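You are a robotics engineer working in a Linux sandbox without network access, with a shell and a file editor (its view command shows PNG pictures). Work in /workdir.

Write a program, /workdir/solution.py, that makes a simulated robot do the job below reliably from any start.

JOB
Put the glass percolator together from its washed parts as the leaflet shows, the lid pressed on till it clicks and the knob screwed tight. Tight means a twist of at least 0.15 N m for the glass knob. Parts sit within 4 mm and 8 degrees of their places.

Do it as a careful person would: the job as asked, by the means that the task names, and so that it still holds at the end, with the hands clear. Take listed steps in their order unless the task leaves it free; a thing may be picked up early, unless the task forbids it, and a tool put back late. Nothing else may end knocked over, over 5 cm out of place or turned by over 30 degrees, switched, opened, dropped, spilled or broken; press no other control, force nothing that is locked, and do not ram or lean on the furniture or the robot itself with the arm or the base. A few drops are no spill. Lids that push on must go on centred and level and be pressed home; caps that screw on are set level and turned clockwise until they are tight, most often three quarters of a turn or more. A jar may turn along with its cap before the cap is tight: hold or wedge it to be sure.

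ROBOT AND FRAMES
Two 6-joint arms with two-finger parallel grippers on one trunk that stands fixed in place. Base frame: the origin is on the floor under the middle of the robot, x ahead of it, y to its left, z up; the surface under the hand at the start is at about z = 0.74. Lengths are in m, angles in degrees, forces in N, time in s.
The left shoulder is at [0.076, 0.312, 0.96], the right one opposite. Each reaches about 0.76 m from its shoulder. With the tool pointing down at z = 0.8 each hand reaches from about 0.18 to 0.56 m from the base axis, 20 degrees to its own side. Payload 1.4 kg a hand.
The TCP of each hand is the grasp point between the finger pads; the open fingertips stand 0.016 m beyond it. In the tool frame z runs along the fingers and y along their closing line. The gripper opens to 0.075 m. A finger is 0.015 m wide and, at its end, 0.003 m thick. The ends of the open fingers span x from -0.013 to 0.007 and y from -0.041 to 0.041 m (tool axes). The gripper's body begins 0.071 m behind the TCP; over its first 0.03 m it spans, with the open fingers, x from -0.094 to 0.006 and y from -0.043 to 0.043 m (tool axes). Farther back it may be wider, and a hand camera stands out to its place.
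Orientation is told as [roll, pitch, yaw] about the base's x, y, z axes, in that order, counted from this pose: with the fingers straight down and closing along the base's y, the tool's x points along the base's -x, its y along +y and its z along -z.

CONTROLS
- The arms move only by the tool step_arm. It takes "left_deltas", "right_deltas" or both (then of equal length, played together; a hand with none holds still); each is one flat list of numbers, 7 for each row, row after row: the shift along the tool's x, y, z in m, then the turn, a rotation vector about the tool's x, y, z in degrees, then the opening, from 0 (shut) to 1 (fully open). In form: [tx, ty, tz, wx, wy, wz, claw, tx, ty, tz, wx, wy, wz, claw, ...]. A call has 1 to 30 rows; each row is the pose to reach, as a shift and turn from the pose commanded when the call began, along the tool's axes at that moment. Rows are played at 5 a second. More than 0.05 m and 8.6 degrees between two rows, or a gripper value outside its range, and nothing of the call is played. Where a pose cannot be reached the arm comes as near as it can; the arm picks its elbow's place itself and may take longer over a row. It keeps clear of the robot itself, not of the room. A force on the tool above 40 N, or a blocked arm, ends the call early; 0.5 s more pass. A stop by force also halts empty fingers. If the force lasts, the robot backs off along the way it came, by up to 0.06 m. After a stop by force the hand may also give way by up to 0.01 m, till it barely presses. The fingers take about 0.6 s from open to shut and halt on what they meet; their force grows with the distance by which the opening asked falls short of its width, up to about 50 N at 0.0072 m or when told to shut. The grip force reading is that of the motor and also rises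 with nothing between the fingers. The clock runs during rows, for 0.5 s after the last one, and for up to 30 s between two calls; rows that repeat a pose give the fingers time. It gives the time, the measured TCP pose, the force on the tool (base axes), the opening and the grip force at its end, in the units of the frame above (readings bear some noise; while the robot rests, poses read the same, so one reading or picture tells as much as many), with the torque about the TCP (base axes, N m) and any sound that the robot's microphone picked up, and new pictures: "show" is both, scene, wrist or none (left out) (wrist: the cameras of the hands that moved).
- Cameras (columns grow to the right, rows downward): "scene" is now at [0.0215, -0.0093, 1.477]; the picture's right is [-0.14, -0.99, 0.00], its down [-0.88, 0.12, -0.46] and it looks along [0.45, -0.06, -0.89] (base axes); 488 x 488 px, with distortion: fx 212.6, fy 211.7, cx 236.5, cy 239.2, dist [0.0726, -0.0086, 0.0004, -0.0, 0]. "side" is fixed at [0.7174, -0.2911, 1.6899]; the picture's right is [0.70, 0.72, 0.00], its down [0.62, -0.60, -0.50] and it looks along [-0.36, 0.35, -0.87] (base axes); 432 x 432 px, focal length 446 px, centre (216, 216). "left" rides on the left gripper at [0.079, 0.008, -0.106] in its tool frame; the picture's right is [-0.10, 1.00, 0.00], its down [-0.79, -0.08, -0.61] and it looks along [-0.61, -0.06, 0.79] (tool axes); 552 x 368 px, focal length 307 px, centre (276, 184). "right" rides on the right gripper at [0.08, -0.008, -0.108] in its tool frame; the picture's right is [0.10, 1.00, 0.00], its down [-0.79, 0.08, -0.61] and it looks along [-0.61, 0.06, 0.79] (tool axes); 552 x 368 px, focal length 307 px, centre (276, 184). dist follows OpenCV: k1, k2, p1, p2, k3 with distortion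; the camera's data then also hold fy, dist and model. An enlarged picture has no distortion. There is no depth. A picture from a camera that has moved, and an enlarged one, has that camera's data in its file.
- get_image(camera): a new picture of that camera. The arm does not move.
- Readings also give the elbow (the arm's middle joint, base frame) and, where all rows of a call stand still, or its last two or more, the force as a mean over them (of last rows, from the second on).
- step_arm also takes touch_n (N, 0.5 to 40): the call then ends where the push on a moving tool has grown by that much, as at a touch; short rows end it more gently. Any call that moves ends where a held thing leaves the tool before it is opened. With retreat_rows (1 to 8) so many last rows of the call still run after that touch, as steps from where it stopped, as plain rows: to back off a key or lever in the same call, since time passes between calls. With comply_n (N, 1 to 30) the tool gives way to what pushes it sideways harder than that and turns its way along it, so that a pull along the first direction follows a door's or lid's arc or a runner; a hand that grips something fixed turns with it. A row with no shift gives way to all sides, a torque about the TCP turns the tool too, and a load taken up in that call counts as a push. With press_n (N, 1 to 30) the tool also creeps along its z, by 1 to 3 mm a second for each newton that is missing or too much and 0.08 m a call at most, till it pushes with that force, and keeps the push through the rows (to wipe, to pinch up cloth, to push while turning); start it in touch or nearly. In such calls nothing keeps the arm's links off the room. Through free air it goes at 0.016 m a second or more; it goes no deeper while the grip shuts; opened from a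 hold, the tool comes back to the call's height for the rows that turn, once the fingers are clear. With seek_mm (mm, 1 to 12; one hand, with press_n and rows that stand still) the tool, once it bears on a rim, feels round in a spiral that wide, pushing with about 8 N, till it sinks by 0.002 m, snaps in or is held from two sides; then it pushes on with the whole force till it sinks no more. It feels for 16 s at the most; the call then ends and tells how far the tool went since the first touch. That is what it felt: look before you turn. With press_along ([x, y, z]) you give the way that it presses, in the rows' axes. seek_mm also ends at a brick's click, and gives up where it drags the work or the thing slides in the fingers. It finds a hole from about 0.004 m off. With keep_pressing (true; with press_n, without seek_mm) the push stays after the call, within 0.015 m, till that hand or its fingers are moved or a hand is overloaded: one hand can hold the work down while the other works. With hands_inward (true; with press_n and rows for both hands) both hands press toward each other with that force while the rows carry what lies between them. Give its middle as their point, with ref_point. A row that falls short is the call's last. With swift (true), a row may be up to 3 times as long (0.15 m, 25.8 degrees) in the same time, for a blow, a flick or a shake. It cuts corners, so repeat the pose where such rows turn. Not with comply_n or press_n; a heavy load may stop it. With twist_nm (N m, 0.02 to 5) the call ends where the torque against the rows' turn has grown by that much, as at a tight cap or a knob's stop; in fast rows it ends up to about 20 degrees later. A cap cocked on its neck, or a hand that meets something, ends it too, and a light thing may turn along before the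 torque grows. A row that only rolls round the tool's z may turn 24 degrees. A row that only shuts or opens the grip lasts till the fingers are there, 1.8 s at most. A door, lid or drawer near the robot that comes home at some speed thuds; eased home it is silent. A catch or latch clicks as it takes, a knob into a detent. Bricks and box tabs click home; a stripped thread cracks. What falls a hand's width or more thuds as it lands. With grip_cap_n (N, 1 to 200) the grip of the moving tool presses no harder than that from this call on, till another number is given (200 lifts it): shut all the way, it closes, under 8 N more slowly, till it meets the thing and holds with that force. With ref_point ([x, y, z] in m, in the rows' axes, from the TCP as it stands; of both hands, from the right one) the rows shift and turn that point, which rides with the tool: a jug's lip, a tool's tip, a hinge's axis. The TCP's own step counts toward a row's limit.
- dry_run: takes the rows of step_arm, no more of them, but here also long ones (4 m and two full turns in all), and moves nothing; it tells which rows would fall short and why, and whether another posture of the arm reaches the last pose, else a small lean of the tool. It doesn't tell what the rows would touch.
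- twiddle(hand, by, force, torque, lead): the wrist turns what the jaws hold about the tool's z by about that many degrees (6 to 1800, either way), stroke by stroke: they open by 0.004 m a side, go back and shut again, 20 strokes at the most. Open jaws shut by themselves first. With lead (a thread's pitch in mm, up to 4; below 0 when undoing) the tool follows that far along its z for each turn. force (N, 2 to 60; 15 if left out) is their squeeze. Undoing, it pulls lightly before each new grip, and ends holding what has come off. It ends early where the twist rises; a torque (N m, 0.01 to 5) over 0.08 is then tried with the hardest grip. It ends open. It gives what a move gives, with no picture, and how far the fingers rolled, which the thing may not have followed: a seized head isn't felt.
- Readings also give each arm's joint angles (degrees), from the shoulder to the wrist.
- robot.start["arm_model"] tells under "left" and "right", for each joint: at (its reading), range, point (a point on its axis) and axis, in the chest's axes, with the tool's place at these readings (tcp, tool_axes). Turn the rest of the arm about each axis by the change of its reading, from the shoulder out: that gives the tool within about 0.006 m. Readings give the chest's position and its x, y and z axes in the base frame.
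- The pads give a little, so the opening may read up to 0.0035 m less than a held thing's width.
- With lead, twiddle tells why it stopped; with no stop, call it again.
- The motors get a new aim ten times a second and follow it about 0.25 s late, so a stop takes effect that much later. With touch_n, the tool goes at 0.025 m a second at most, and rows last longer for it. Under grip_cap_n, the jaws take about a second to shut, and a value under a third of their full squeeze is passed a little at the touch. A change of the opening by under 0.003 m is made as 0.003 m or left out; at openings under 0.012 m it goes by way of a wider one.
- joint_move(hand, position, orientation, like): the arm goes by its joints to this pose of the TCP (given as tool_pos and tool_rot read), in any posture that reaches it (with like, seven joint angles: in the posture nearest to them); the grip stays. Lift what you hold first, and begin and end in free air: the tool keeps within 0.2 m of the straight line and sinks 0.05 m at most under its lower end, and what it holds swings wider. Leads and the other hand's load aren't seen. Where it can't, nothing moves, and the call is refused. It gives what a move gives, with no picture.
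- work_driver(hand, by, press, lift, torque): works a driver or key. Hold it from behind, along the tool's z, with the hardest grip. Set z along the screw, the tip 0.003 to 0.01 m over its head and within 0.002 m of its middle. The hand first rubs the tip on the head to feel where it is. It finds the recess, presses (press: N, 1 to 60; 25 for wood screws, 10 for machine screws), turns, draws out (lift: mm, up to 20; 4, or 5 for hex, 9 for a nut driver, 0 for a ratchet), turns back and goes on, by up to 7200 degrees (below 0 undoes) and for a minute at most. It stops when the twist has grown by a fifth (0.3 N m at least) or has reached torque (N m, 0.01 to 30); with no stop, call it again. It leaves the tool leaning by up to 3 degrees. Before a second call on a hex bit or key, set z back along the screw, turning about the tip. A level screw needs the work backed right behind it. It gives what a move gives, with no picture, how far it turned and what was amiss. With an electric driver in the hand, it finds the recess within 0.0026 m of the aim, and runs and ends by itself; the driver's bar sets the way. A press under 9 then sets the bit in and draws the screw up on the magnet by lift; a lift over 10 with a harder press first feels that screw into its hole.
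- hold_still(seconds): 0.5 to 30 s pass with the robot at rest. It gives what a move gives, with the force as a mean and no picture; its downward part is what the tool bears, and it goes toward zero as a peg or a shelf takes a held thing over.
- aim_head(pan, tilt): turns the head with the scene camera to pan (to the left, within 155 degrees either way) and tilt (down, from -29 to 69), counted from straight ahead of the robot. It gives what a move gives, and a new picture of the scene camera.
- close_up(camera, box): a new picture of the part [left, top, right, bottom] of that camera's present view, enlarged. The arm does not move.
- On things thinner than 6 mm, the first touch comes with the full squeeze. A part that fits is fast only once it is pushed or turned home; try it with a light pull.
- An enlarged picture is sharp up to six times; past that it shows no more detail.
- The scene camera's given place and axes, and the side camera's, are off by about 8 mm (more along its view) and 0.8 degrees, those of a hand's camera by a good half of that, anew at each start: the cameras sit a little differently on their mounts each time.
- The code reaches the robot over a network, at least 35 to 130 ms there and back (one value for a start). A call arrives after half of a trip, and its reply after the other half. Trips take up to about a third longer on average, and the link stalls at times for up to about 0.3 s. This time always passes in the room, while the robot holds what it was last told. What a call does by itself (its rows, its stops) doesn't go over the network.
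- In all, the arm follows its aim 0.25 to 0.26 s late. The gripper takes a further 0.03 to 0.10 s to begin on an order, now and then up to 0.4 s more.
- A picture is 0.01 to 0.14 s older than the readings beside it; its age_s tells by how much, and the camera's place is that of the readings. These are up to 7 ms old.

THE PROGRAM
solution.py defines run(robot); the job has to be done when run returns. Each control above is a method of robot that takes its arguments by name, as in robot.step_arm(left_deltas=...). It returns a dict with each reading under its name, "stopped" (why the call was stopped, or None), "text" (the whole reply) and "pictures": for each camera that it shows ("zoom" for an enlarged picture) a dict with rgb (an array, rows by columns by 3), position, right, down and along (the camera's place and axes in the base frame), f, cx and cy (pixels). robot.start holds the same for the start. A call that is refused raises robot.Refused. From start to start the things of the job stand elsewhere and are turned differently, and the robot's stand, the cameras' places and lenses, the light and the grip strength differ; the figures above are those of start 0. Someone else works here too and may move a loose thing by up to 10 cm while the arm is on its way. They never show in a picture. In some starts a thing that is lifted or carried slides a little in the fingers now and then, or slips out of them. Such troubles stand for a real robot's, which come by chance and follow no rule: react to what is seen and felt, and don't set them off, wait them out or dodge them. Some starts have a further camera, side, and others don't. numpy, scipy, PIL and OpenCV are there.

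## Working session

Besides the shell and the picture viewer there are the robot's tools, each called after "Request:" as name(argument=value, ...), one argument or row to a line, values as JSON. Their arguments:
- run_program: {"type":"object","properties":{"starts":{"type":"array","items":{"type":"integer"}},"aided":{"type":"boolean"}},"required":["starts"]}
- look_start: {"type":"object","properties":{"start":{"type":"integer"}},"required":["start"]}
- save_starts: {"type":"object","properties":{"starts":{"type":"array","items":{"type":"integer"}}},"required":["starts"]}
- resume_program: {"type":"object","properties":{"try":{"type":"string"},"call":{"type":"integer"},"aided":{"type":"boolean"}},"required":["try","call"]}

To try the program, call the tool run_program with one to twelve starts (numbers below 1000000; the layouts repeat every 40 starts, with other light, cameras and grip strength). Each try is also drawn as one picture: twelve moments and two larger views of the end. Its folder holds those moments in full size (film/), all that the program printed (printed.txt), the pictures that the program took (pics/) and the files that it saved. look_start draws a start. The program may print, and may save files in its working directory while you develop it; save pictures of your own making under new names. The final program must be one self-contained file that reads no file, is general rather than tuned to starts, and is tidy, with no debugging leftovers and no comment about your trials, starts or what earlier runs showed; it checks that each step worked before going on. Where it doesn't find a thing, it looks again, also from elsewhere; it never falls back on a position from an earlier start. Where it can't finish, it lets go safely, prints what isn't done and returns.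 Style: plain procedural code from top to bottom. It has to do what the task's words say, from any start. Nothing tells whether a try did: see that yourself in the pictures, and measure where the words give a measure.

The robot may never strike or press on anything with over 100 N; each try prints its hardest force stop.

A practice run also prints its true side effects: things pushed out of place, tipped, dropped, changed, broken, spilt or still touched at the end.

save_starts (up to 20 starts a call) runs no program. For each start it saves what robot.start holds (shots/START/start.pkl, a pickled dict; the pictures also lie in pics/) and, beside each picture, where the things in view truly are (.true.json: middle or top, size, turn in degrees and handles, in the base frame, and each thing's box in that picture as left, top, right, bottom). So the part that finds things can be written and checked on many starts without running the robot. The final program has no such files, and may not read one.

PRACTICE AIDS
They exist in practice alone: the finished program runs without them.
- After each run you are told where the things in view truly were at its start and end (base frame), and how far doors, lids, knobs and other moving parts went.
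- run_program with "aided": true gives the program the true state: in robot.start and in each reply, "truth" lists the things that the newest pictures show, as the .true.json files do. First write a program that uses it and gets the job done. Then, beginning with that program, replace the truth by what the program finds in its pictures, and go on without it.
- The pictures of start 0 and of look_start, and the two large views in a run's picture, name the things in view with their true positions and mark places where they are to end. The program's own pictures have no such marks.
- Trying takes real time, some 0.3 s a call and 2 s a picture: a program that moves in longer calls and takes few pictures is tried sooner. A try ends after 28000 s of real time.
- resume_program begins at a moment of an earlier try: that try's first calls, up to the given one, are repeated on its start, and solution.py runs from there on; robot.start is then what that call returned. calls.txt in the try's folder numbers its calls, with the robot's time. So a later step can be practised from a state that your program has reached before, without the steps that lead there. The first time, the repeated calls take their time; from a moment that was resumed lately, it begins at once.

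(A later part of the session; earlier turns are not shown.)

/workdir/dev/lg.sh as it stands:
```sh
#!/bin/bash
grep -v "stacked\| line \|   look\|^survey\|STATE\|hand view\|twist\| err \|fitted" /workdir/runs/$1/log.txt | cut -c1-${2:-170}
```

```bash
cd /workdir; dev/lg.sh 081_start72 220 | head -120
```

```text
mount 0.87
mount 0.85
  20 route stem cost=0.29 left=1.0 yaw=-30.0 pitch=-22.0 goal=0.0
  34 picked stem grasp=[ 36.2   -0.12 104.59] open=6.8 pitch=-21.15 roll=0.05 true-pot [ 85.79 189.8 ] z 58 tilt 0 | bel [ 86.7  188.58  58.56] F [-0. -2.  0.]
  47 entered stem ok=1.0 true-pot [-0.21  0.8 ] z 23 tilt 2 | bel [-1.2   2.63 23.94] F [-0. -1. -0.]
  49 lowered stem  true-pot [-0.21 -0.2 ] z 5 tilt 0 | bel [0.8  0.43 4.63] F [ 0. -1. -0.]
  52 released stem  true-pot [ 0.79 -0.2 ] z 4 tilt 0 F [-1. -2.  0.]
  54 route spring cost=0.62 left=1.0 yaw=0.0 pitch=-28.0 goal=0.0
  66 picked spring grasp=[ 1.96 -0.12 21.77] open=12.7 pitch=-26.69 roll=0.22 true-pot [ 69.79 365.8 ] z 47 tilt 1 | bel [ 73.03 368.06  46.52] F [ 1. -1. -0.]
  77 entered spring ok=1.0 true-pot [ 0.79 -0.2 ] z 140 tilt 2 | bel [ -0.15   2.25 140.99] F [-1.  1. -1.]
  79 lowered spring  true-pot [ 0.79 -1.2 ] z 80 tilt 1 | bel [ 0.54  0.12 80.68] F [-1.  1. -0.]
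  82 released spring  true-pot [ 0.79 -1.2 ] z 62 tilt 0 F [-1. -1. -0.]
  tipped brass collar s0.28 at [320.29  16.38 745.68] axis [0.01 0.05 1.  ]
  tipped brass collar s0.29 at [320.26  16.44 746.  ] axis [-0.01  0.05  1.  ]
PRINT 89 brass collar: the brass collar is not where it was
  90 trouble collar  true-pot [-133.21   27.8 ] z 0 tilt 0 F [ 0.  0. -0.]
  tipped brass collar s0.53 at [180.89 -42.81 721.43] axis [-0.03  0.02  1.  ]
  tipped brass collar s0.63 at [178.47 -33.63 740.64] axis [-0.02  0.03  1.  ]
  128 route pot slide=8.2 left=0.0 shift=[37.1 -8.2 -0. ]
  140 rim pot  true-pot [0. 0.] z 0 tilt 0 F [1. 0. 1.]
  MOVED 144 percolator pot [0.317, -0.034, 0.806] [0.358, -0.04, 0.806] 93.0 94.0 0
  144 slid pot  true-pot [0. 0.] z 0 tilt 0 F [-2. -1. -0.]
  147 route collar cost=8.8 left=0.0 yaw=0.0 pitch=10.0 goal=[ 0.25  0.03  0.74 60.   10.  ]
PRINT 149 brass collar: the brass collar is not where it was
  150 trouble collar  true-pot [-172.82   31.77] z 0 tilt 0 F [-1. -1. -0.]
  183 route collar cost=8.75 left=0.0 yaw=15.0 pitch=10.0 goal=[ 0.25  0.06  0.74 60.   10.  ]
  !! 191 None ["right hand out of reach, approached as far as the arm can: row 6 (row 6: the arm would meet the robot's body; short by 0.016 m and 0.0 degrees)"]
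PRINT 191 brass collar: the right arm stopped: out of reach
  192 trouble collar  true-pot [-172.82   31.77] z 0 tilt 0 F [ 0. -1.  1.]
  226 route collar drag=1.0 left=1.0 yaw=0.0 pitch=0.0 shift=[0.03 0.12 0.  ]
  242 dragged collar  true-pot [-157.82   76.77] z 0 tilt 0 F [ 0.  1. -0.]
  243 route collar cost=5.72 left=1.0 yaw=15.0 pitch=28.0 goal=[  0.34   0.15   0.74 -30.    28.  ]
  tipped brass collar s0.04 at [217.4   54.01 742.33] axis [ 0.01 -0.    1.  ]
  tipped brass collar s0.04 at [212.25  90.71 717.67] axis [ 0.01 -0.01  1.  ]
PRINT 247 brass collar: the brass collar is not where it was
  248 trouble collar  true-pot [-157.82   76.77] z 0 tilt 0 F [ 1.  0. -0.]
  260 route collar drag=1.0 left=1.0 yaw=15.0 pitch=0.0 shift=[0.06 0.06 0.  ]
  !! 267 None ["left hand out of reach, approached as far as the arm can: row 3 (row 3: the arm would meet the robot's body; short by 0.004 m and 0.0 degrees)"]
PRINT 267 brass collar: the left arm stopped: out of reach
  268 trouble collar  true-pot [-157.82   76.77] z 0 tilt 1 F [ 2. -1.  7.]
PRINT 272 not done: brass collar, coffee basket, mesh filter, spreader plate, pot lid, sealing ring, glass knob
PRINT 273 END 528s [('stem', 4, 0), ('spring', 62, 0), ('collar', 0, 0), ('basket', 0, 0), ('filter', 0, 0), ('plate', 0, 0), ('lid', 0, 0), ('ring', 20, 0), ('knob', 0, 0)]
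peak MB 505
```

```bash
cd /workdir; cat src/a_head.py src/b_arm.py src/c_plan.py
```

```text
"""Put the glass percolator together.

The head camera finds the parts. Each part is then picked and set in its place under the eye of the hand's
own camera, which fits edge models of the parts to its pictures. Lengths are in m and angles in degrees,
except in the edge models, which are written in mm. Poses are 4 x 4 frames in the base frame; a part's own
frame has its origin in the middle of its underside and z along its axis.
"""
import cv2
import numpy as np
from scipy.spatial import ConvexHull
from scipy.spatial.transform import Rotation

TABLE = 0.74
UP = np.array([0.0, 0.0, 1.0])
DOWN = np.diag([-1.0, 1.0, -1.0])
HANDS = ("left", "right")
FULL_GAP = 0.075

POT, STEM, SPRING, COLLAR = "percolator pot", "pump stem", "basket spring", "brass collar"
BASKET, FILTER, PLATE, LID = "coffee basket", "mesh filter", "spreader plate", "pot lid"
RING, KNOB = "sealing ring", "glass knob"
ORDER = (STEM, SPRING, COLLAR, BASKET, FILTER, PLATE, LID, RING, KNOB)

# Outer radius and height of each part.
SIZE = {POT: (0.046, 0.133), STEM: (0.028, 0.142), SPRING: (0.007, 0.018), COLLAR: (0.010, 0.009),
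        BASKET: (0.030, 0.036), FILTER: (0.0265, 0.020), PLATE: (0.030, 0.015), LID: (0.046, 0.032),
        RING: (0.020, 0.004), KNOB: (0.019, 0.028)}


class Trouble(Exception):
    """A step did not work out."""


# ---------------------------------------------------------------- geometry

def unit(v):
    return v / np.linalg.norm(v, axis=-1, keepdims=True)


def turn(vector):
    return Rotation.from_rotvec(vector).as_matrix()


def turn_of(rot):
    return Rotation.from_matrix(rot).as_rotvec()


def frame(rot, pos):
    out = np.zeros(np.broadcast_shapes(np.shape(rot)[:-2], np.shape(pos)[:-1]) + (4, 4))
    out[..., :3, :3], out[..., :3, 3], out[..., 3, 3] = rot, pos, 1
    return out


def upright(pos):
    return frame(np.eye(3), pos)


def shifted(pose, by):
    return frame(pose[..., :3, :3], pose[..., :3, 3] + by)


def carry(pose, points):
    return points @ np.swapaxes(pose[..., :3, :3], -1, -2) + (pose[:3, 3] if pose.ndim == 2 else pose[..., None, :3, 3])


def swing(a, b):
    """The smallest rotation that takes direction a to direction b."""
    cross = np.cross(a, b)
    return turn(unit(cross + 1e-12) * np.arctan2(np.linalg.norm(cross), a @ b))


def angle_between(a, b):
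    return np.degrees(np.arctan2(np.linalg.norm(np.cross(a, b)), a @ b))


def attitude(yaw, pitch, roll=0.0):
    angles = np.stack(np.broadcast_arrays(roll, pitch, yaw), -1)
    rots = Rotation.from_euler("xyz", angles.reshape(-1, 3), degrees=True).as_matrix()
    return rots.reshape(angles.shape + (3,)) @ DOWN


def heading(v):
    return np.degrees(np.arctan2(v[..., 1], v[..., 0]))


def level(yaw):
    return np.stack([np.cos(np.radians(yaw)), np.sin(np.radians(yaw)), 0.0 * yaw], -1)


# ---------------------------------------------------------------- the arms

JOINTS = [0, 1, 3, 4, 5, 6]
FRICTION = np.array([0.52, 1.6, 1.0, 1.3, 1.15, 0.92])
STIFFNESS = np.radians([80.0, 80, 80, 10, 10, 10])
# The elbow's range. Nearer to the straight arm than this, the hand does not go where it is sent.
ELBOW = 34.0, 150.0
# A shoulder that trails its aim by much more than this counts as blocked, and the move is stopped.
MOST_LAG = 10.0
# A resting hand that reads more upward force than this (N) bears on something.
BEARING = 4.5


def new_arm(robot, hand):
    """The state of one arm. q is what its motors read; error is how far its joints (degrees) and its base
    (degrees about x and y, mm) truly lie from what they read, and doubt is the covariance of that."""
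    start = robot.start
    given = {key: np.array(value, float) for key, value in start["arm_model"][hand].items()}
    arm = {"robot": robot, "hand": hand, "at": given["at"][JOINTS], "limits": given["range"][JOINTS].T,
           "axis": unit(given["axis"][JOINTS]), "point": given["point"][JOINTS],
           "tool": frame(Rotation.from_matrix(given["tool_axes"].T).as_matrix(), given["tcp"]),
           "chest": upright(start["chest position"]), "drift": np.eye(4), "error": np.zeros(11),
           "sag": np.zeros(6), "friction": FRICTION.copy(), "kick": np.array([FRICTION, FRICTION]),
           "gap": FULL_GAP, "held": None, "slipped": False, "heard": "", "adrift": False, "idle": [], "stiff": []}
    arm["base"] = carry(arm["chest"], arm["point"][0])
    note_reading(arm, start)
    arm["aim"] = arm["q"]
    return arm


def forward(arm, q):
    """For joint angles (any number of sets): the tool's pose, and each joint's axis and a point on it."""
    angles = np.radians(q - arm["at"])[..., None, None]
    pose = np.broadcast_to(arm["drift"] @ arm["chest"], np.shape(q)[:-1] + (4, 4))
    axes, points = [], []
    for j, (axis, point) in enumerate(zip(arm["axis"], arm["point"])):
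        axes.append(pose[..., :3, :3] @ axis)
        points.append(pose[..., :3, :3] @ point + pose[..., :3, 3])
        k = np.cross(np.eye(3), axis)
        rot = np.eye(3) + np.sin(angles[..., j, :, :]) * k + (1 - np.cos(angles[..., j, :, :])) * (k @ k)
        pose = pose @ frame(rot, point - rot @ point)
    return pose @ arm["tool"], np.stack(axes, -2), np.stack(points, -2)


def jacobian(axes, points, at):
    """Shift of the point (m) and turn (rad) for a degree of each joint."""
    return np.radians(np.swapaxes(np.concatenate([np.cross(axes, at[..., None, :] - points), axes], -1), -1, -2))


def inverse(arm, goal, seed=None, margin=3.0):
    """Joint angles for tool poses, and by how much (m) each is missed."""
    low, high = arm["limits"] + [[margin], [-margin]]
    low[2], high[2] = ELBOW
    if seed is None:
        seed = np.zeros(goal.shape[:-2] + (6,)) + [0, 45, 85, 30, 90, 0]
        seed[..., 0] = heading(goal[..., :3, 3] - arm["base"]) * arm["axis"][0, 2]
    q = np.clip(seed + np.zeros(goal.shape[:-2] + (6,)), low, high)
    weight = np.array([1, 1, 1, 0.3, 0.3, 0.3])
    for _ in range(30):
        pose, axes, points = forward(arm, q)
        spin = turn_of((goal[..., :3, :3] @ np.swapaxes(pose[..., :3, :3], -1, -2)).reshape(-1, 3, 3))
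        error = np.concatenate([goal[..., :3, 3] - pose[..., :3, 3], spin.reshape(q.shape[:-1] + (3,))], -1) * weight
        if np.abs(error).max() < 1e-5:
            break
        jac = jacobian(axes, points, pose[..., :3, 3]) * weight[:, None]
        for _ in range(2):
            back = np.swapaxes(jac, -1, -2)
            step = np.linalg.solve(back @ jac + 2e-8 * np.eye(6), back @ error[..., None])[..., 0]
            jac = jac * ~((q <= low) & (step < 0) | (q >= high) & (step > 0))[..., None, :]
        q = np.clip(q + step / np.maximum(1, np.abs(step).max(-1, keepdims=True) / 25), low, high)
    return q, np.linalg.norm(error, axis=-1)


def note_reading(arm, reply):
    hand = arm["hand"]
    q = np.array(reply[hand + "_joint angles"])[JOINTS]
    pose, axes, points = forward(arm, q)
    jac = jacobian(axes, points, pose[:3, 3])[:3]
    rounding = carry(arm["drift"], np.array(reply[hand + "_tool_pos"])) - pose[:3, 3]
    arm["q"] = q + jac.T @ np.linalg.solve(jac @ jac.T + 1e-6 * np.eye(3), rounding)
    arm["opening"], arm["force"] = reply[hand + "_finger_gap"], np.array(reply[hand + "_contact_force"])
    arm["reply"] = reply


def joints(arm):
    return arm["q"] + arm["error"][:6]


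def tool_pose(arm):
    return forward(arm, joints(arm))[0]


def send(arm, aims, gap=None, **options):
    """Play motor aims, one to a row."""
    arm["gap"] = arm["gap"] if gap is None else gap
    aims = np.clip(aims, arm["limits"][0] + 0.3, arm["limits"][1] - 0.3)
    aims[:, 2] = np.maximum(aims[:, 2], ELBOW[0] - 3)
    poses = [forward(arm, arm["aim"])[0]]
    for pose in forward(arm, aims)[0]:
        shift, spin = pose[:3, 3] - poses[-1][:3, 3], turn_of(pose[:3, :3] @ poses[-1][:3, :3].T)
        count = int(max(np.linalg.norm(shift) / 0.045, np.degrees(np.linalg.norm(spin)) / 8)) + 1
        poses += [frame(turn(-spin * k / count) @ pose[:3, :3], pose[:3, 3] - shift * k / count)
                  for k in reversed(range(count))]
    arm["aim"] = aims[-1]
    for first in range(0, len(poses) - 1, 30):
        steps = np.linalg.inv(poses[first]) @ np.array(poses[first + 1:first + 31])
        claw = np.full(len(steps), min(arm["gap"] / FULL_GAP, 1.0))
        rows = np.c_[steps[:, :3, 3], np.degrees(turn_of(steps[:, :3, :3])), claw]
        try:
            reply = arm["robot"].step_arm(**{arm["hand"] + "_deltas": rows.ravel().tolist()}, **options)
        except arm["robot"].Refused as refusal:
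            arm["aim"], arm["adrift"] = arm["q"], True
            raise Trouble("a move of the %s arm was refused: %s" % (arm["hand"], refusal)) from refusal
        arm["heard"] += " " + (reply.get("heard") or "")
        for each in (arm, arm["other"]):
            note_reading(each, reply)
        if reply["stopped"] or "out of reach" in reply["text"]:
            for each in (arm, arm["other"]) if reply["stopped"] else (arm,):
                each["aim"] = each["q"]
            arm["adrift"] |= not reply["stopped"]
            if "left the tool" in (reply["stopped"] or ""):
                arm["held"] = None
            raise Trouble("the %s arm stopped: %s" % (arm["hand"], reply["stopped"] or "out of reach"))


def take_up_aim(arm):
    """After a row that fell short, where the motors are aimed is not known. A move by the joints sets it afresh."""
    robot, hand, reply = arm["robot"], arm["hand"], arm["reply"]
    try:
        reply = robot.joint_move(hand=hand, position=reply[hand + "_tool_pos"], orientation=reply[hand + "_tool_rot"],
                                 like=reply[hand + "_joint angles"])
    except robot.Refused:
        return
    arm["aim"], arm["adrift"] = arm["q"], False
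    note_reading(arm, reply)


def glide(arm, path, gap=None, pace=1.0, free=True):
    """Go through these joint angles. Each motor is aimed ahead by as much as its friction holds it back,
    which is learnt from the moves that end in free air."""
    path = np.vstack([joints(arm), path]) - arm["error"][:6]
    fine = np.vstack([np.linspace(a, b, 12, endpoint=False) for a, b in zip(path, path[1:])] + [path[-1]])
    poses = forward(arm, fine)[0]
    spin = np.degrees(np.linalg.norm(turn_of(poses[1:, :3, :3] @ np.swapaxes(poses[:-1, :3, :3], 1, 2)), axis=1))
    shift = np.linalg.norm(np.diff(poses[:, :3, 3], axis=0), axis=1)
    swept = np.abs(np.diff(fine, axis=0)).max(1)
    length = np.r_[0, np.cumsum(np.max([shift / 0.022, spin / 4.0, swept / 5], 0) + 1e-9)]
    share = np.linspace(0, 1, int(length[-1] / pace) + 3)
    share -= 0.08 * np.sin(2 * np.pi * share) - 0.12 * share * (1 - share)
    rows = np.array([np.interp(share * length[-1], length, column) for column in fine.T]).T
    way, aims = np.zeros(6), []
    for before, row in zip(rows, rows[1:]):
        way = np.clip(way + (row - before) / 0.25, -1, 1)
        aims.append(row + arm["sag"] + way * arm["friction"])
    send(arm, aims + [aims[-1]] * 2 + [rows[-1] + arm["sag"]], gap)
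    moved = np.abs(rows[-1] - rows[max(0, len(rows) - 4)]) > 0.8
    short = np.clip(rows[-1] - arm["q"], -0.6, 0.6) * moved * free
    arm["sag"] += 0.2 * short
    arm["friction"] = np.clip(arm["friction"] + 0.2 * short * way, 0.5 * FRICTION, 2 * FRICTION)


def set_gap(arm, gap, **options):
    send(arm, [arm["q"] + arm["sag"]] * 3, gap, **options)


def way_to(arm, point, goal, used):
    """By how much these three joints have to turn to bring a point that rides with the tool to the goal."""
    step = np.zeros(6)
    for _ in range(2):
        pose, axes, points = forward(arm, joints(arm) + step)
        at = carry(pose, point)
        step[used] += np.linalg.solve(jacobian(axes, points, at)[:3, used], goal - at)
    return step


def creep(arm, step, tolerance):
    """Turn the joints by small angles, with short kicks against their friction, till each is within its tolerance."""
    goal = arm["q"] + step
    for _ in range(10):
        before, want = arm["q"], np.abs(goal - arm["q"])
        way = np.sign(goal - before) * (want > tolerance)
        if not way.any():
            break
        side = (way > 0).astype(int), np.arange(6)
        rest = np.where(way == 0, goal, before) + arm["sag"]
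        send(arm, [rest + way * (arm["kick"][side] + 1.2 * want)] * 2 + [rest + way * want])
        if arm["force"][2] > BEARING:
            break
        short = np.abs(way) * want - (arm["q"] - before) * way
        arm["kick"][side] += np.clip(0.5 * short + 0.06 * FRICTION * (short > 0.75 * want), -0.15, 0.25)
        arm["kick"] = np.clip(arm["kick"], 0.4 * FRICTION, 2.2 * FRICTION)


def strain(arm, q, point, force):
    """How far the motors have to be aimed beyond q for the tool to exert this force at a point of its own."""
    pose, axes, points = forward(arm, q)
    return force @ np.degrees(jacobian(axes, points, carry(pose, point))[:3]) / STIFFNESS


def shove(arm, poses, point, force):
    """Move through these poses, three at least, while pushing straight down with a point of the tool."""
    path = inverse(arm, poses, joints(arm), 1.0)[0]
    lead = arm["sag"] - arm["error"][:6] + np.clip((path[-1] - joints(arm)) / 0.25, -1, 1) * arm["friction"]
    force = min(force, (MOST_LAG - (path[2] + lead - arm["q"])[1]) / strain(arm, path[2], point, -UP)[1])
    aims = [q + lead + strain(arm, q, point, -force * UP) for q in path]
    send(arm, aims + aims[-1:] * 2)


def press(arm, point, force):
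    """Push straight down with a point of the tool."""
    aim = arm["q"] + arm["sag"] + strain(arm, joints(arm), point, -force * UP)
    send(arm, list(np.linspace(arm["aim"], aim, 4)[1:]) + [aim] * 2)

# ---------------------------------------------------------------- keeping clear

# Balls (x, y, z, radius in mm, tool frame) that fill one finger, y counted from its pad, and the hand.
FINGER_BALLS = np.array([[-10, 2, 12, 4], [-3, 2, 12, 4], [3, 2, 12, 4], [0, 4, 0, 7], [-10, 4, 0, 7], [-19, 4, 0, 7],
                         [-3, 7, -18, 10], [-18, 7, -18, 10], [-33, 7, -18, 10], [-8, 11, -42, 14], [-32, 11, -42, 14],
                         [-56, 11, -42, 14], [-82, 12, -55, 13]]) / 1000
HAND_BALLS = np.array([[x, y, -82, 25] for x in (-73, -44, -15) for y in (-25, 25)]
                      + [[-44, 0, -120, 35], [-44, 0, -160, 35]]
                      + [[10, 0, -110, 12], [45, 0, -110, 12], [83, 0, -116, 22]]) / 1000
PLATFORM = np.array([[-0.2, -0.43, 0.798], [0.155, 0.43, 0.848]])
BOARD = np.array([[-0.085, -0.032, 0], [0.085, 0.032, 0.014]])
BLOCKS = 0.05


def body_balls(arm, q, gap, held=None):
    """Centres and radii of the balls that fill the hand, what it holds, and the arm from the elbow on."""
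    pose, _, points = forward(arm, q)
    finger = FINGER_BALLS + [0, gap / 2, 0, 0]
    own = np.vstack([finger, finger * [1, -1, 1, 1], HAND_BALLS] + ([] if held is None else [held]))
    wrist, elbow, bend = carry(pose, np.array([[-0.044, 0, -0.165]]))[..., 0, :], points[..., 2, :], points[..., 3, :]
    links = [wrist + (points[..., 4, :] - wrist) * share for share in (0, 0.9, 1.8)]
    links += [bend + (elbow - bend) * share for share in (0, 0.25, 0.5, 0.75)]
    centres = np.concatenate([carry(pose, own[:, :3]), np.stack(links, -2)], -2)
    return centres, np.r_[own[:, 3], np.full(len(links), 0.04)]


def part_balls(name, pose):
    """Balls that fill a part at this pose."""
    radius, height = SIZE[name]
    size = min(height / 2, radius, 0.008)
    rim = [[*(level(a)[:2] * (radius - size)), size, size] for a in range(0, 360, 30)]
    balls = np.array(rim + [[0, 0, z, size] for z in np.arange(size, height, 0.015)])
    return np.c_[carry(pose, balls[:, :3]), balls[:, 3]]


def pot_axis(world, height=0.0):
    """The point on the pot's axis at that height above its foot."""
    return world["parts"][POT][:3, 3] + UP * height


def posts(world, skip=()):
    """What stands on the table, as upright cylinders: x, y, radius and the height of the top."""
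    out = [[0.0, 0.0, 0.0, 0.0]]
    for name, pose in world["parts"].items():
        radius, height = SIZE[name]
        if name in skip:
            continue
        if name == POT:
            top = 0.181 if KNOB in world["stack"] else 0.158 if LID in world["stack"] else 0.147
            out += [[*pose[:2, 3], radius, pose[2, 3] + 0.142], [*pose[:2, 3], 0.02, pose[2, 3] + top]]
        elif name == STEM and pose[2, 2] > 0.9:
            out += [[*pose[:2, 3], 0.008, pose[2, 3] + height], [*pose[:2, 3], radius, pose[2, 3] + 0.015]]
        else:
            ends = carry(pose, np.outer(np.linspace(0, height, 5), UP))[0 if pose[2, 2] < 0.9 else 4:]
            out += [[x, y, radius, z + radius * np.hypot(*pose[:2, 2])] for x, y, z in ends]
    if POT in world["parts"]:
        pot = world["parts"][POT]
        for x, radius, top in ((0.06, 0.012, 0.122), (0.082, 0.014, 0.122), (-0.06, 0.014, 0.135)):
            out.append([*carry(pot, np.array([x, 0, 0]))[:2], radius, TABLE + top])
    return np.array(out)


def box_corners(box):
    return box[np.indices((2, 2, 2)).reshape(3, -1).T, np.arange(3)]


def box_distance(points, low, high):
    beyond = np.maximum(low - points, points - high)
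    return np.linalg.norm(np.maximum(beyond, 0), axis=-1) + np.minimum(beyond.max(-1), 0)


def post_distance(points, stand):
    aside = np.linalg.norm(points[..., None, :2] - stand[:, :2], axis=-1) - stand[:, 2]
    above = points[..., None, 2] - stand[:, 3]
    return (np.hypot(np.maximum(aside, 0), np.maximum(above, 0)) + np.minimum(np.maximum(aside, above), 0)).min(-1)


def clearance(world, arm, q, gap, held=None, skip=(), mind_other=False):
    """For each set of joint angles the least distance to the things on the table and to the robot itself."""
    centres, radii = body_balls(arm, q, gap, held)
    # The robot keeps itself clear by what its motors read, and as if the fingers were always wide open.
    other, own = arm["other"], carry(np.linalg.inv(arm["drift"]), body_balls(arm, q, FULL_GAP, held)[0])
    trunk = np.array([[0, 0, 0.05, 1.6], [*arm["base"][:2], 0.047, 1.01], [*other["base"][:2], 0.05, 1.25]])
    room = np.minimum(post_distance(own, trunk), box_distance(own, *PLATFORM)) - world["margin"]
    room = np.minimum(room, post_distance(centres, posts(world, skip)))
    for pose, low, high in world["boxes"]:
        room = np.minimum(room, box_distance(carry(np.linalg.inv(pose), centres), low, high))
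    # The table is no hindrance to the fingers and what they hold.
    counts = 2 * len(FINGER_BALLS), len(HAND_BALLS), 0 if held is None else len(held), 7
    excused = np.repeat([0.04, 0, 0.04, 0], counts)
    room = np.minimum(room, centres[..., 2] - TABLE + excused)
    if world["board"] is not None:
        on_board = any(world["parts"][name][2, 3] > TABLE + 0.01 for name in skip if name in world["parts"])
        above = box_distance(carry(np.linalg.inv(world["board"]), centres), *BOARD)
        room = np.minimum(room, above + excused * on_board)
    if mind_other:
        far, far_radii = (x[2 * len(FINGER_BALLS) - 1:] for x in body_balls(other, joints(other), other["gap"]))
        room = np.minimum(room, (np.linalg.norm(centres[..., None, :] - far, axis=-1) - far_radii - 0.02).min(-1))
    return (room - radii).min(-1)


def crowding(room):
    """The cost of having only so much room."""
    return np.where(room > -0.004, (np.maximum(0.02 - room, 0) / 0.008) ** 2, np.inf)


def load(arm):
    return None if arm["held"] is None else part_balls(arm["held"], arm["grasp"])


def raised(arm, q, heights, reaches):
    """Postures above this one: at each height, and drawn in to each reach."""
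    pose = forward(arm, q)[0]
    out = pose[:2, 3] - arm["base"][:2]
    goals = [frame(pose[:3, :3], np.r_[arm["base"][:2] + out * min(1, limit / np.hypot(*out)), max(z, pose[2, 3])])
             for z in heights for limit in reaches]
    return inverse(arm, np.array(goals), q)[0]


def travel(world, arm, goal, gap=None, skip=()):
    """Move to these joint angles by the shortest of some ways that keeps clear of everything."""
    gap = arm["gap"] if gap is None else gap
    width = arm["opening"] if arm["held"] else max(gap, arm["opening"])
    start = joints(arm)
    heights, reaches = (0.82, 0.87, 0.92, 0.97, 1.02, 1.06), (0.8, 0.42, 0.3)
    ups, downs = raised(arm, start, heights, reaches), raised(arm, goal, heights, reaches)
    ways = [[start, start, goal, goal]] + [[start, a, b, goal] for a, b in zip(ups, downs)]
    ways += [[start, a, goal, goal] for a in ups] + [[start, start, b, goal] for b in downs]
    ways = np.array(ways)
    samples = np.concatenate([np.linspace(ways[:, k], ways[:, k + 1], n) for k, n in enumerate((8, 24, 8))])
    tips = forward(arm, samples)[0][..., :3, 3]
    length = np.linalg.norm(np.diff(tips, axis=0), axis=-1).sum(0)
    best, best_cost = None, np.inf
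    for k in np.argsort(length):
        if length[k] > best_cost:
            break
        room = clearance(world, arm, samples[:, k], width, load(arm), skip, True)
        ends = [room[i] + 0.25 * np.linalg.norm(tips[:, k] - tips[i, k], axis=1) for i in (0, -1)]
        lack = np.maximum(np.minimum(np.minimum(*ends), 0.035) - room, 0).max()
        if length[k] + 40 * lack < best_cost:
            best, best_cost, best_lack = ways[k], length[k] + 40 * lack, lack
    if best_lack > 0.025:
        raise Trouble("there is no clear way for the %s arm" % arm["hand"])
    glide(arm, best[1:], gap)


def park(world, arm):
    """Fold the arm away to its own side, out of the head camera's view."""
    side = 1 if arm["hand"] == "left" else -1
    goal = frame(attitude(75 * side, 0), np.r_[(arm["base"] + 0.2 * level(75 * side))[:2], 0.99])
    q = inverse(arm, goal)[0]
    if np.abs(q - joints(arm)).max() > 8:
        travel(world, arm, q)
```

```bash
cd /workdir; cat src/j_route.py src/k_main.py
```

```text
# ---------------------------------------------------------------- which hand takes a part where

PLACE_PITCHES = np.array([-10.0, -16, -22, -28, -34, -40])
PITCHES = np.r_[-46, PLACE_PITCHES[::-1], 0, 10, 20, 28, 36]
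POT_SLIDE, POT_WALL, RIM_GAP = 0.038, 0.0432, 0.014


def slant_cost(pitch):
    return np.abs(pitch + 22) / 14 + np.maximum(-34 - pitch, 0) / 8


def retry_cost(world, arm, yaws, pitches):
    """The cost of coming at a part in a way that has failed before."""
    return sum(1.5 * np.exp(-((yaws - yaw) / 20) ** 2 - ((pitches - pitch) / 20) ** 2)
               for hand, yaw, pitch in world["failed"] if hand == arm["hand"])


def yaws_at(arm, at):
    """The yaws that the hand can have at these points. One of them is square to the robot's platform."""
    return 15 * np.round(heading(at - arm["base"]) / 15)[..., None] + YAWS


def grip_costs(world, arm, name, at, pitches, yaws=None, stands=True):
    """For a part at each of these points: the hand's yaw at each pitch (the best, unless it is given), and its cost."""
    yaws = yaws_at(arm, at) if yaws is None else yaws[:, None]
    goals = grip_pose(name, at[:, None, None], yaws[:, None], pitches[:, None])
    away = stand_off(world, name, at)[:, None, None]
    cost = postures(world, arm, goals, away, wide_gap(name, stands), (name,))[1]
    if name == RING and world["board"] is not None:
        x, y, _ = np.moveaxis(np.abs(carry(np.linalg.inv(world["board"]), carry(goals, PAD[None])[..., 0, :])), -1, 0)
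        cost += 6 * np.maximum(1 - (np.hypot(x - BLOCKS, np.maximum(y - 0.028, 0)) / RING_WALL) ** 2, 0) ** 2
    cost += retry_cost(world, arm, yaws[:, None], pitches[:, None])
    return np.take_along_axis(yaws, cost.argmin(2), 1), cost.min(2)


def room_on_table(world, name, spots):
    """How far each of these points on the table is from everything but the part itself."""
    stand = posts(world, (name,))
    room = (np.linalg.norm(spots[:, None, :2] - stand[:, :2], axis=2) - stand[:, 2]).min(1)
    if world["board"] is not None:
        room = np.minimum(room, box_distance(carry(np.linalg.inv(world["board"]), spots), *BOARD))
    for pose, low, high in world["boxes"]:
        room = np.minimum(room, box_distance(carry(np.linalg.inv(pose), spots), low, high) - 0.03)
    return room


def place_costs(world, name):
    costs = {hand: np.array([best_place(world, arm, name, pitch)[1] + slant_cost(pitch) for pitch in PLACE_PITCHES])
             for hand, arm in world["arms"].items()}
    if min(cost.min() for cost in costs.values()) == np.inf:
        raise Trouble("no hand reaches the pot")
    return costs


def rate_spots(world, name, near):
    """The free places on the table, and for each the cost of taking the part there and on from there into the pot."""
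    spots = world["spots"][room_on_table(world, name, world["spots"]) > SIZE[name][0] + 0.03]
    places = place_costs(world, name)
    onward = np.full(len(spots), np.inf)
    for hand, arm in world["arms"].items():
        best = np.argsort(places[hand] + 0.01 * slant_cost(PLACE_PITCHES))[:2] if places[hand].min() < np.inf else [2]
        cost = grip_costs(world, arm, name, spots, PLACE_PITCHES[best])[1]
        onward = np.minimum(onward, (cost + np.minimum(places[hand][best], 12)).min(1))
    if onward.min(initial=np.inf) == np.inf:
        raise Trouble("there is no room to set the %s down" % name)
    return spots[onward < np.inf], (onward + 1.5 * np.linalg.norm(spots - near, axis=1))[onward < np.inf]


def best_spot(world, arm, name, pitch, spots, onward):
    """The cost of setting the part down at the best of these places,
    and that place with the hand's yaw and pitch there."""
    yaws, cost = (x[:, 0] for x in grip_costs(world, arm, name, spots, np.array([pitch])))
    k = (cost + onward).argmin()
    return cost[k] + onward[k], (spots[k], yaws[k], pitch)


def moves_standing(world, name):
    """The ways to take a standing part: into the pot or, where that is awkward, first to a better place."""
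    at, places = world["parts"][name][:3, 3], place_costs(world, name)
    takes = [(arm, *(x[0] for x in grip_costs(world, arm, name, at[None], PITCHES))) for arm in world["arms"].values()]
    moves = [(cost[PITCHES == pitch][0] + onward, arm, yaws[PITCHES == pitch][0], pitch, None)
             for arm, yaws, cost in takes for pitch, onward in zip(PLACE_PITCHES, places[arm["hand"]])]
    if min(move[0] for move in moves) > 2.5:
        spots, onward = rate_spots(world, name, at)
        for arm, yaws, cost in takes:
            # Once the ring lies on the bare table, only the very fingertips get hold of it.
            cost = cost + slant_cost(PITCHES) + (2.5 if name == RING else 1)
            for k in np.argsort(cost)[:min(2, np.isfinite(cost).sum())]:
                value, goal = best_spot(world, arm, name, PITCHES[k], spots, onward)
                moves.append((cost[k] + value, arm, yaws[k], PITCHES[k], goal))
    return moves


def tipped_grips(world, name, poses):
    """The ways to grip a tipped part at each of these poses. Gives for each way the arm, its yaws and their costs
    at each pitch, the pitches at which the part is then to be set down, and the cost of its being still askew there."""
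    at, tops = np.array([foot(name, pose) for pose in poses]), heading(poses[:, :3, 2])
    tilt = angle_between(poses[0, :3, 2], UP)
    flat = tilt > 170
    for arm in world["arms"].values():
        for way in (1,) if flat else (1, -1):
            yaws, cost = grip_costs(world, arm, name, at, PITCHES, None if flat else tops + 90 - 90 * way, False)
            for sign in (1, -1) if flat or name in (SPRING, COLLAR) else (way,):
                wanted = PITCHES - sign * (tilt - 90 * flat)
                pitches = np.clip(wanted, PITCHES[0], PITCHES[-1])
                askew = np.abs(wanted - pitches) / TIPPED[name][3]
                yield arm, yaws, cost, pitches, np.where(askew < 1, 4 * askew, np.inf)


def moves_tipped(world, name):
    """The ways to take a part that has tipped over: to turn it up, or first to lay it so that this can be done."""
    pose, moves = world["parts"][name], []
    spots, onward = rate_spots(world, name, foot(name, pose))
    takes = list(tipped_grips(world, name, pose[None]))
    for arm, (yaws,), (cost,), pitches, askew in takes:
        for k in np.argsort(cost + askew)[:min(2, np.isfinite(cost + askew).sum())]:
            value, goal = best_spot(world, arm, name, pitches[k], spots, onward)
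            moves.append((cost[k] + askew[k] + value, arm, yaws[k], PITCHES[k], goal))
    if min((move[0] for move in moves), default=np.inf) < 12:
        return moves
    spots, turns = np.repeat(spots[::len(spots) // 20 + 1], 12, 0), np.arange(0, 360, 30)
    turns = np.resize(turns, len(spots))
    top, tilt = heading(pose[:3, 2]), angle_between(pose[:3, 2], UP)
    laid = np.array([resting(name, spot, top + by, tilt) for spot, by in zip(spots, turns)])
    onward = 8 + np.min([(cost + askew).min(1) for _, _, cost, _, askew in tipped_grips(world, name, laid)], 0)
    at = np.array([foot(name, each) for each in laid])
    for end in (at, carry(laid, SIZE[name][1] * UP[None])[:, 0]):
        # The whole length of the part has to lie on free table.
        end = end * [1, 1, 0] + UP * TABLE
        beyond = np.linalg.norm(end[:, None] - world["spots"], axis=2).min(1)
        onward += crowding(np.minimum(room_on_table(world, name, end) - 0.01, 0.05 - beyond))
    for arm, (yaws,), (cost,), _, _ in takes:
        for k in np.argsort(cost + slant_cost(PITCHES))[:min(1, np.isfinite(cost).sum())]:
            value = onward + grip_costs(world, arm, name, at, PITCHES[[k]], yaws[k] + turns, False)[1][:, 0]
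            j = value.argmin()
            moves.append((cost[k] + value[j], arm, yaws[k], PITCHES[k], (spots[j], yaws[k] + turns[j], PITCHES[k])))
    return moves


def summit(name, pose):
    """The point on top of the part, above its heart."""
    return np.r_[carry(pose, heart(name))[:2], pose[2, 3] - lowest(name, -pose[:3, :3])]


def on_edge(name, pose):
    return name == RING and not standing(pose)


def drag_shifts(world, name):
    """The best shifts by which the part could slide over free table, and the worth of each. It is to come nearer to
    the table's middle, and to where a hand can take it."""
    pose = world["parts"][name]
    at = summit(name, pose) * [1, 1, 0] + UP * TABLE
    shifts = np.vstack([length * level(np.arange(0, 360, 15)) for length in (0.04, 0.06, 0.085, 0.12)])
    gain = np.hypot(*(at - [0.4, 0, 0])[:2]) - np.hypot(*(at + shifts - [0.4, 0, 0]).T[:2])
    shifts, gain = shifts[gain > -0.03], gain[gain > -0.03]
    room = room_on_table(world, name, (at + np.linspace(0, shifts, 10)).reshape(-1, 3)).reshape(10, -1)
    takes = [grip_costs(world, arm, name, at + shifts, PITCHES[::2])[1].min(1) for arm in world["arms"].values()]
    worth = 80 * np.minimum(gain, 0.08) + np.maximum(10 - np.min(takes, 0), 0) - 20 * np.linalg.norm(shifts, axis=1)
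    worth += 12 * (unit(shifts) @ pose[:3, 2]) ** 2 * on_edge(name, pose)
    worth -= crowding(room[2:].min(0) - min(SIZE[name][0], room[0, 0]))
    best = np.argsort(-worth)[:36]
    return shifts[best], np.where(worth[best] > 0, worth[best], -np.inf)


def drag_plan(world, name):
    """The best way to slide the part to a better place: its cost, the arm, its yaw and pitch, the tool's turn, the
    point of the shut fingertips that bears on the part, and the shift. The fingers lean outward to a far part,
    and toward the robot to a near one."""
    top, holds = summit(name, world["parts"][name]), []
    corners = np.vstack(both_fingers(FINGER_BODIES[0][4:], 0)) / 1000
    for arm in world["arms"].values():
        bearing, yaws = heading(top - arm["base"]), yaws_at(arm, top)
        for lean in (-20, -10, 0, 30, 40, 46, 52, 58):
            rots = turn(level(bearing * (lean > 0) - 90) * np.radians(lean)) @ attitude(yaws, 0)
            weights = np.exp(-rots[:, 2] @ corners.T / 0.001)
            tips = weights @ corners / weights.sum(1, keepdims=True)
            goals = frame(rots, top - (rots @ tips[..., None])[..., 0])
            rails = carry(goals, np.array(RAILS) / 1000)[..., 2].min(1) - TABLE
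            cost = postures(world, arm, goals, 0.04 * UP, 0.0, (name,))[1] + crowding(rails)
            cost += 2 * retry_cost(world, arm, yaws, -lean)
            holds += [(cost[j], arm, yaws[j], -lean, goals[j], tips[j])
                      for j in np.argsort(cost)[:min(4, np.isfinite(cost).sum())]]
    plans = []
    shifts, worth = drag_shifts(world, name) if holds else (None, None)
    for cost, arm, yaw, pitch, goal, tip in sorted(holds, key=lambda x: x[0])[:16]:
        on_the_way = shifted(goal, np.linspace(0, shifts, 4)[1:])
        total = cost + postures(world, arm, on_the_way, 0.04 * UP, 0.0, (name,))[1].max(0) - worth
        plans.append((total.min(), arm, yaw, pitch, goal[:3, :3], tip, shifts[total.argmin()]))
    return min(plans, key=lambda x: x[0], default=[np.inf])


def slide_along(arm, rot, tip, top, shift):
    """Slide a part with the fingertips pressed lightly on its top. Gives how far it went."""
    settle(arm, tip, top + 0.005 * UP, 0.002, 0.004)
    reach(arm, frame(rot, top - 0.003 * UP - rot @ tip), pace=0.3, free=False)
    press(arm, tip, 4)
    start = tool_pose(arm)
    shove(arm, shifted(start, np.linspace(0 * UP, shift, 16)[1:]), tip, 5)
    press(arm, tip, 0)
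    return (carry(tool_pose(arm), tip) - carry(start, tip)) * [1, 1, 0]


def topple(arm, rot, tip, top, way):
    """Push over a ring that stands on its edge, with the fingertips against its top. Gives how far its middle went."""
    for ahead, height in ((-0.016, 0.008), (-0.016, -0.009), (0.02, -0.009)):
        reach(arm, frame(rot, top + ahead * way + height * UP - rot @ tip), pace=0.3, free=ahead < 0)
    return way * SIZE[RING][0]


def rim_grips(world, way):
    """The ways to slide the pot toward that yaw, held by the hind side of its rim: the cost, the arm and its pose."""
    side = way + 180 - heading(world["parts"][POT][:3, 0])
    rest = dict(world, parts={name: pose for name, pose in world["parts"].items() if name != POT})
    room = room_on_table(rest, POT, pot_axis(world)[None] + POT_SLIDE * level(way))[0] - SIZE[POT][0]
    # The handle and the spout are no places to grip.
    for arm in world["arms"].values() if abs(level(side)[0]) < 0.88 else ():
        for yaw in (way + 90, way - 90):
            for pitch in (-10, -22):
                goal = grip_pose(POT, pot_axis(world) - POT_WALL * level(way), yaw, pitch)
                ends = shifted(goal, np.outer([0, POT_SLIDE], level(way)))
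                yield postures(world, arm, ends, 0.05 * UP, RIM_GAP, (POT,))[1].max() + crowding(room), arm, goal


def slide_plan(world, name):
    """The best way to slide the pot away from a part that it keeps the hands from:
    its cost, the arm, its pose on the pot's rim, and the shift."""
    plans = []
    for way in heading(pot_axis(world) - world["parts"][name][:3, 3]) + np.arange(-50, 51, 25):
        cost, arm, goal = min(rim_grips(world, way), key=lambda x: x[0], default=[np.inf] * 3)
        if cost < np.inf:
            shift = POT_SLIDE * level(way)
            after = dict(world, parts={**world["parts"], POT: shifted(world["parts"][POT], shift)})
            onward = route(after, name)[0]
            plans.append((cost + (onward if onward < np.inf else 40 + drag_plan(after, name)[0]), arm, goal, shift))
    return min(plans, key=lambda x: x[0], default=[np.inf])


def slide_pot(world, arm, goal, shift):
    """Grip the pot by its rim and slide it over the table."""
    park(world, arm["other"])
    goal = shifted(goal, -pot_axis(world))
    come_to_pot(world, arm, [shifted(goal, pot_axis(world, 0.05))], RIM_GAP)
    for height in (0.05, 0.02):
        reach(arm, shifted(goal, pot_axis(world, height)), pace=0.5)
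    see_pot(world, arm, 0.006)
    settle(arm, PAD, carry(goal, PAD) + pot_axis(world, 0.02), 0.001, 0.004)
    reach(arm, shifted(goal, pot_axis(world)), pace=0.3, free=False)
    settle(arm, PAD, carry(goal, PAD) + pot_axis(world), 0.0015, 0.002)
    set_gap(arm, 0, grip_cap_n=GRIP[POT][2])
    start, world["pot slid"] = tool_pose(arm), True
    note("rim", POT)
    shove(arm, shifted(start, np.linspace(0 * UP, shift, 12)[1:]), PAD, 3)
    # The soft wrist trails its aim while it pushes, so it is aimed as much beyond the goal.
    lag = (carry(start, PAD) + shift - carry(tool_pose(arm), PAD)) * [1, 1, 0]
    shove(arm, shifted(start, np.linspace(shift, shift + lag * min(1, 0.012 / np.linalg.norm(lag)), 4)), PAD, 3)
    press(arm, PAD, 0)
    world["parts"][POT] = shifted(world["parts"][POT], (carry(tool_pose(arm), PAD) - carry(start, PAD)) * [1, 1, 0])
    note("slid", POT)
    set_gap(arm, RIM_GAP)
    rise(arm, 0.05, pace=0.5)
    see_pot(world, arm, 0.008)


def inspect(world, name):
    """Look at a part from well above, with the hand on its side."""
    pose = world["parts"][name]
    arm = world["arms"]["left" if pose[1, 3] > pot_axis(world)[1] else "right"]
    rots = attitude(heading(pose[:3, 3] - arm["base"]) + np.array([0, 45, -45, 90, -90]), 0)
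    goals = [frame(rot, pose[:3, 3] + 0.19 * UP + 0.06 * rot[:, 0]) for rot in rots]
    park(world, arm["other"])
    travel(world, arm, vantage(world, arm, goals, carry(pose, MODELS[name]["at"][::9]), 0.015, 0.03), 0.03)
    sight(world, arm, name)


def make_room(world, name):
    """Where not even the fingertips get at a part, it may be the pot that is in their way.
    It is slid aside once at most, while it is open, and only for a part that a hand has seen there."""
    at = world["parts"][name][:3, 3]
    if LID not in world["stack"] and not world["pot slid"] and np.linalg.norm(pot_axis(world) - at) < 0.17:
        if name in world["rough"]:
            return inspect(world, name)
        cost, *plan = slide_plan(world, name)
        if cost < np.inf:
            note("route", POT, slide=cost, left=plan[0]["hand"] == "left", shift=plan[2] * 1000)
            return slide_pot(world, *plan)
    if name in world["rough"]:
        world["not at"].append((name, at))
    raise Trouble("no hand can take the %s where it is" % name)


def drag(world, name, arm, yaw, pitch, rot, tip, shift):
    """Bring a part that no hand can take to where one can, with the shut fingertips."""
    note("route", name, drag=1, left=arm["hand"] == "left", yaw=yaw, pitch=pitch, shift=shift)
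    world["failed"].append((arm["hand"], yaw, pitch))
    before = world["parts"][name]
    park(world, arm["other"])
    above = frame(rot, summit(name, before) + 0.04 * UP - rot @ tip)
    points = carry(before, MODELS[name]["at"][::9])
    travel(world, arm, vantage(world, arm, higher(above), points, unsure(arm, before[:3, 3]) / 2, 0.002), 0.002)
    pose = sight(world, arm, name)
    if on_edge(name, pose) != on_edge(name, before):
        return
    for height in (0.02, 0.008):
        reach(arm, frame(rot, summit(name, pose) + height * UP - rot @ tip), pace=0.5)
        pose = sight_again(arm, name, pose)
    top = summit(name, pose)
    if on_edge(name, pose):
        way = unit(pose[:3, 2] * [1, 1, 0]) * np.sign(pose[:3, 2] @ shift)
        world["parts"][name] = upright(np.r_[(top + topple(arm, rot, tip, top, way))[:2], TABLE])
    else:
        world["parts"][name] = shifted(pose, slide_along(arm, rot, tip, top, shift))
    note("dragged", name)
    world["rough"].add(name)
    rise(arm, 0.04, pace=0.5)


def route(world, name):
    """The best next move for a part on the table: its cost, the arm, its yaw and pitch to take the part with, and
    where that goes. This is None for the pot; else it is a point on the table, with the hand's yaw and pitch there."""
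    if on_edge(name, world["parts"][name]):
        return [np.inf]
    tipped = name in TIPPED and not standing(world["parts"][name])
    moves = moves_tipped(world, name) if tipped else moves_standing(world, name)
    return min(moves, key=lambda x: x[0], default=[np.inf])


# ---------------------------------------------------------------- the job

MOST_TROUBLES = 12
# A step may end in a trouble that it has noticed, or over a picture or a pose that cannot be reckoned with.
SETBACKS = Trouble, ValueError, LookupError, cv2.error


def back_off(world):
    """Bring both hands up clear of the work, and note it if a part has left the fingers."""
    for arm in world["arms"].values():
        if arm["adrift"]:
            take_up_aim(arm)
            world["margin"] += 0.003
        if not arm["held"] and arm["gap"] < arm["opening"] - 0.002:
            set_gap(arm, arm["opening"] + 0.01)
        centres, radii = body_balls(arm, joints(arm), arm["opening"], load(arm))
        by = TABLE + 0.18 - (centres[:, 2] - radii).min()
        if by > 0:
            goal = shifted(tool_pose(arm), stand_off(world, None, tool_pose(arm)[:3, 3]) * [1, 1, 0])
            rises = inverse(arm, shifted(goal, np.outer(np.linspace(0, by, 9)[1:], UP)), joints(arm), 1.0)[0]
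            glide(arm, rises, pace=0.5)
        if arm["adrift"]:
            take_up_aim(arm)
            arm["adrift"] = False
        if arm["held"] and arm["opening"] < SHUT:
            let_go(arm, 0.03)


def search_areas(world):
    """The patches of the table to search, each with an arm and poses for it to look from. First come the places that
    the head camera cannot see: behind the pot, and along the robot's own body."""
    for arm in world["arms"].values() if POT in world["parts"] else ():
        middle = pot_axis(world) * [1.26, 1.26, 1]
        out = heading(middle - arm["base"])
        goals = [frame(turn(level(out - 90) * np.radians(lean)) @ attitude(out + yaw, 0),
                       middle + 0.22 * UP - lean / 220 * level(out) - 0.04 * level(out + yaw))
                 for lean in (0, 20, 35) for yaw in (0, 40, -40, 80, -80)]
        yield arm, goals, middle + 0.04 * level(np.array([180, 120, 240, 60, 300, 0]) + out)
    for x in (0.155, 0.38):
        for y in (0.16, 0.44, -0.16, -0.44):
            goals = [frame(attitude(0, pitch), [x + ahead, y, 0.94]) for pitch in (15, 0) for ahead in (0.07, 0.1)]
            corners = np.array([[x + dx, y + dy, TABLE] for dy in (-0.15, 0, 0.15) for dx in (0, 0.13)])
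            yield world["arms"]["left" if y > 0 else "right"], goals, corners


def hand_views(world):
    """Look at the table with the hands, patch by patch."""
    table = world["table"].copy()
    edge, last = np.rint((VIEW_HIGH[0] - np.array([0.26, 0.152])) * VIEW_SCALE).astype(int)
    table[edge:last] = table[edge]
    for arm, goals, corners in search_areas(world):
        gap = None if arm["held"] else 0.01
        try:
            view = vantage(world, arm, goals, corners, 0, gap or arm["opening"])
        except Trouble:
            continue
        park(world, arm["other"])
        travel(world, arm, view, gap)
        tiles = [snap(arm, points, 0.03) for points in (corners[:4], corners[2:], corners + [0.13, 0, 0])]
        yield from_above(tiles, table)


def fell_into_place(world, name):
    """Look whether a part that has left the fingers above the pot has ended up where it belongs."""
    costs = place_costs(world, name)
    arm = world["arms"][min(costs, key=lambda hand: costs[hand].min())]
    park(world, arm["other"])
    come_to_pot(world, arm, [frame(attitude(*viewpoint(world, arm, name)), pot_axis(world, 0.21))], 0.05)
    world["stack"][name] = upright(UP * PLACE[name][2])
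    if in_place(world, arm, name):
        world["parts"].pop(name, None)
        return True
    del world["stack"][name]
    if name in world["parts"]:
        world["over pot"] = None
    return False


def search(world, name):
    """Find a part that the head camera does not show: it may be hidden."""
    poses = []
    for pic in hand_views(world):
        if POT in world["parts"]:
            pic["table"] &= cv2.dilate(covered(pic, POT, world["parts"][POT]), disc(0.015)) == 0
        found, taken = find_parts(world, pic, loose_parts(world))
        for other in set(world["parts"]) - world["rough"]:
            taken = np.maximum(taken, covered(pic, other, world["parts"][other]))
        pose = found[name] if name in found else guess_pose(world, pic, taken, name)
        if name in found or pose is not None and not standing(pose):
            poses = [pose]
            break
        poses += [] if pose is None else [pose]
    if not poses:
        world["not at"] = []
        raise Trouble("the %s is nowhere to be seen" % name)
    world["parts"][name] = poses[0]
    world["rough"].add(name)


def set_aside(world, arm):
    """Set the held part down on the table, where it will be easy to take again."""
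    name, pitch = arm["held"], np.clip(held_pitch(arm), PITCHES[0], PITCHES[-1])
    put_down(world, arm, *best_spot(world, arm, name, pitch, *rate_spots(world, name, tool_pose(arm)[:3, 3]))[1])


def advance(world, name, anew):
    """Make the next move with this part: into the pot, or first to a better place on the table.
    With anew, a part that is still in the hand is set down to be gripped afresh."""
    for arm in world["arms"].values():
        if arm["held"]:
            pitch = held_pitch(arm)
            askew = abs(arm["grasp"][1, 2]) > 0.25 or not -45 < pitch < -5
            awkward = anew or askew or best_place(world, arm, name, pitch)[1] > 6
            return set_aside(world, arm) if awkward else place(world, arm, name)
    lost = name not in world["parts"] or name in world["rough"]
    if lost and name == world["over pot"] != LID and fell_into_place(world, name):
        return
    if name not in world["parts"]:
        return search(world, name)
    cost, *move = route(world, name)
    if cost == np.inf:
        cost, *plan = drag_plan(world, name)
        return drag(world, name, *plan) if cost < np.inf else make_room(world, name)
    arm, yaw, pitch, goal = move
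    note("route", name, cost=cost, left=arm["hand"] == "left", yaw=yaw, pitch=pitch, goal=np.r_[goal[0], goal[1:]] if goal else 0)
    park(world, arm["other"])
    if not pick(world, arm, name, yaw, pitch):
        return
    if goal:
        return put_down(world, arm, *goal)
    return set_aside(world, arm) if arm["slipped"] else place(world, arm, name)


def recover(world):
    """Back off and look at everything again. A part that has slipped is first set down, before it falls."""
    back_off(world)
    for arm in world["arms"].values():
        slipped, arm["slipped"] = arm["slipped"], False
        if slipped and arm["held"]:
            set_aside(world, arm)
    survey(world)
    world["stale"] = False


def finish_step(world, name):
    """Go on with one part till it is in its place. After any trouble, begin with a fresh look."""
    troubles = 0
    for _ in range(3 * MOST_TROUBLES):
        try:
            if world["stale"]:
                recover(world)
            if POT not in world["parts"]:
                search(world, POT)
            if name not in world["stack"]:
                advance(world, name, troubles % 2 == 0)
            if name in world["stack"]:
                return screw_knob(world) if name == KNOB else None
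        except (*SETBACKS, world["robot"].Refused) as trouble:
            print("%s: %s" % (name, trouble))
            troubles, world["stale"] = troubles + 1, True
            if name == RING:
                # The ring counts only once it has been seen to lie flat.
                world["stack"].pop(RING, None)
            if troubles == MOST_TROUBLES:
                break
    raise Trouble("the %s could not be fitted" % name)


def clear_hands(world):
    """Set down what is still held, and fold both arms away."""
    for _ in range(3):
        try:
            back_off(world)
            for arm in world["arms"].values():
                if arm["held"]:
                    set_aside(world, arm)
            for arm in world["arms"].values():
                park(world, arm)
            return
        except (*SETBACKS, world["robot"].Refused) as trouble:
            print("while clearing the hands: %s" % trouble)


def new_world(robot):
    """All that is known of the work. parts holds the poses of the pot and the loose parts, and stack those of the
    fitted parts in the pot's frame; rough names the parts whose place is only guessed."""
    arms = {hand: new_arm(robot, hand) for hand in HANDS}
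    for hand, other in zip(HANDS, HANDS[::-1]):
        arms[hand]["other"] = arms[other]
    for arm in arms.values():
        ready_arm(arm)
    return {"robot": robot, "arms": arms, "parts": {}, "stack": {}, "rough": set(), "boxes": [], "board": None,
            "spots": np.zeros((0, 3)), "not at": [], "failed": [], "handled": None, "over pot": None,
            "pot slid": False, "margin": 0.014, "stale": True}


def run(robot):
    world, to_do = new_world(robot), list(ORDER)
    try:
        for arm in world["arms"].values():
            find_mount(arm)
        while to_do:
            finish_step(world, to_do[0])
            print("fitted: the %s" % to_do.pop(0))
    except Trouble as trouble:
        print("giving up: %s" % trouble)
    clear_hands(world)
    print("not done: " + ", ".join(to_do) if to_do else "The percolator is put together.")
```

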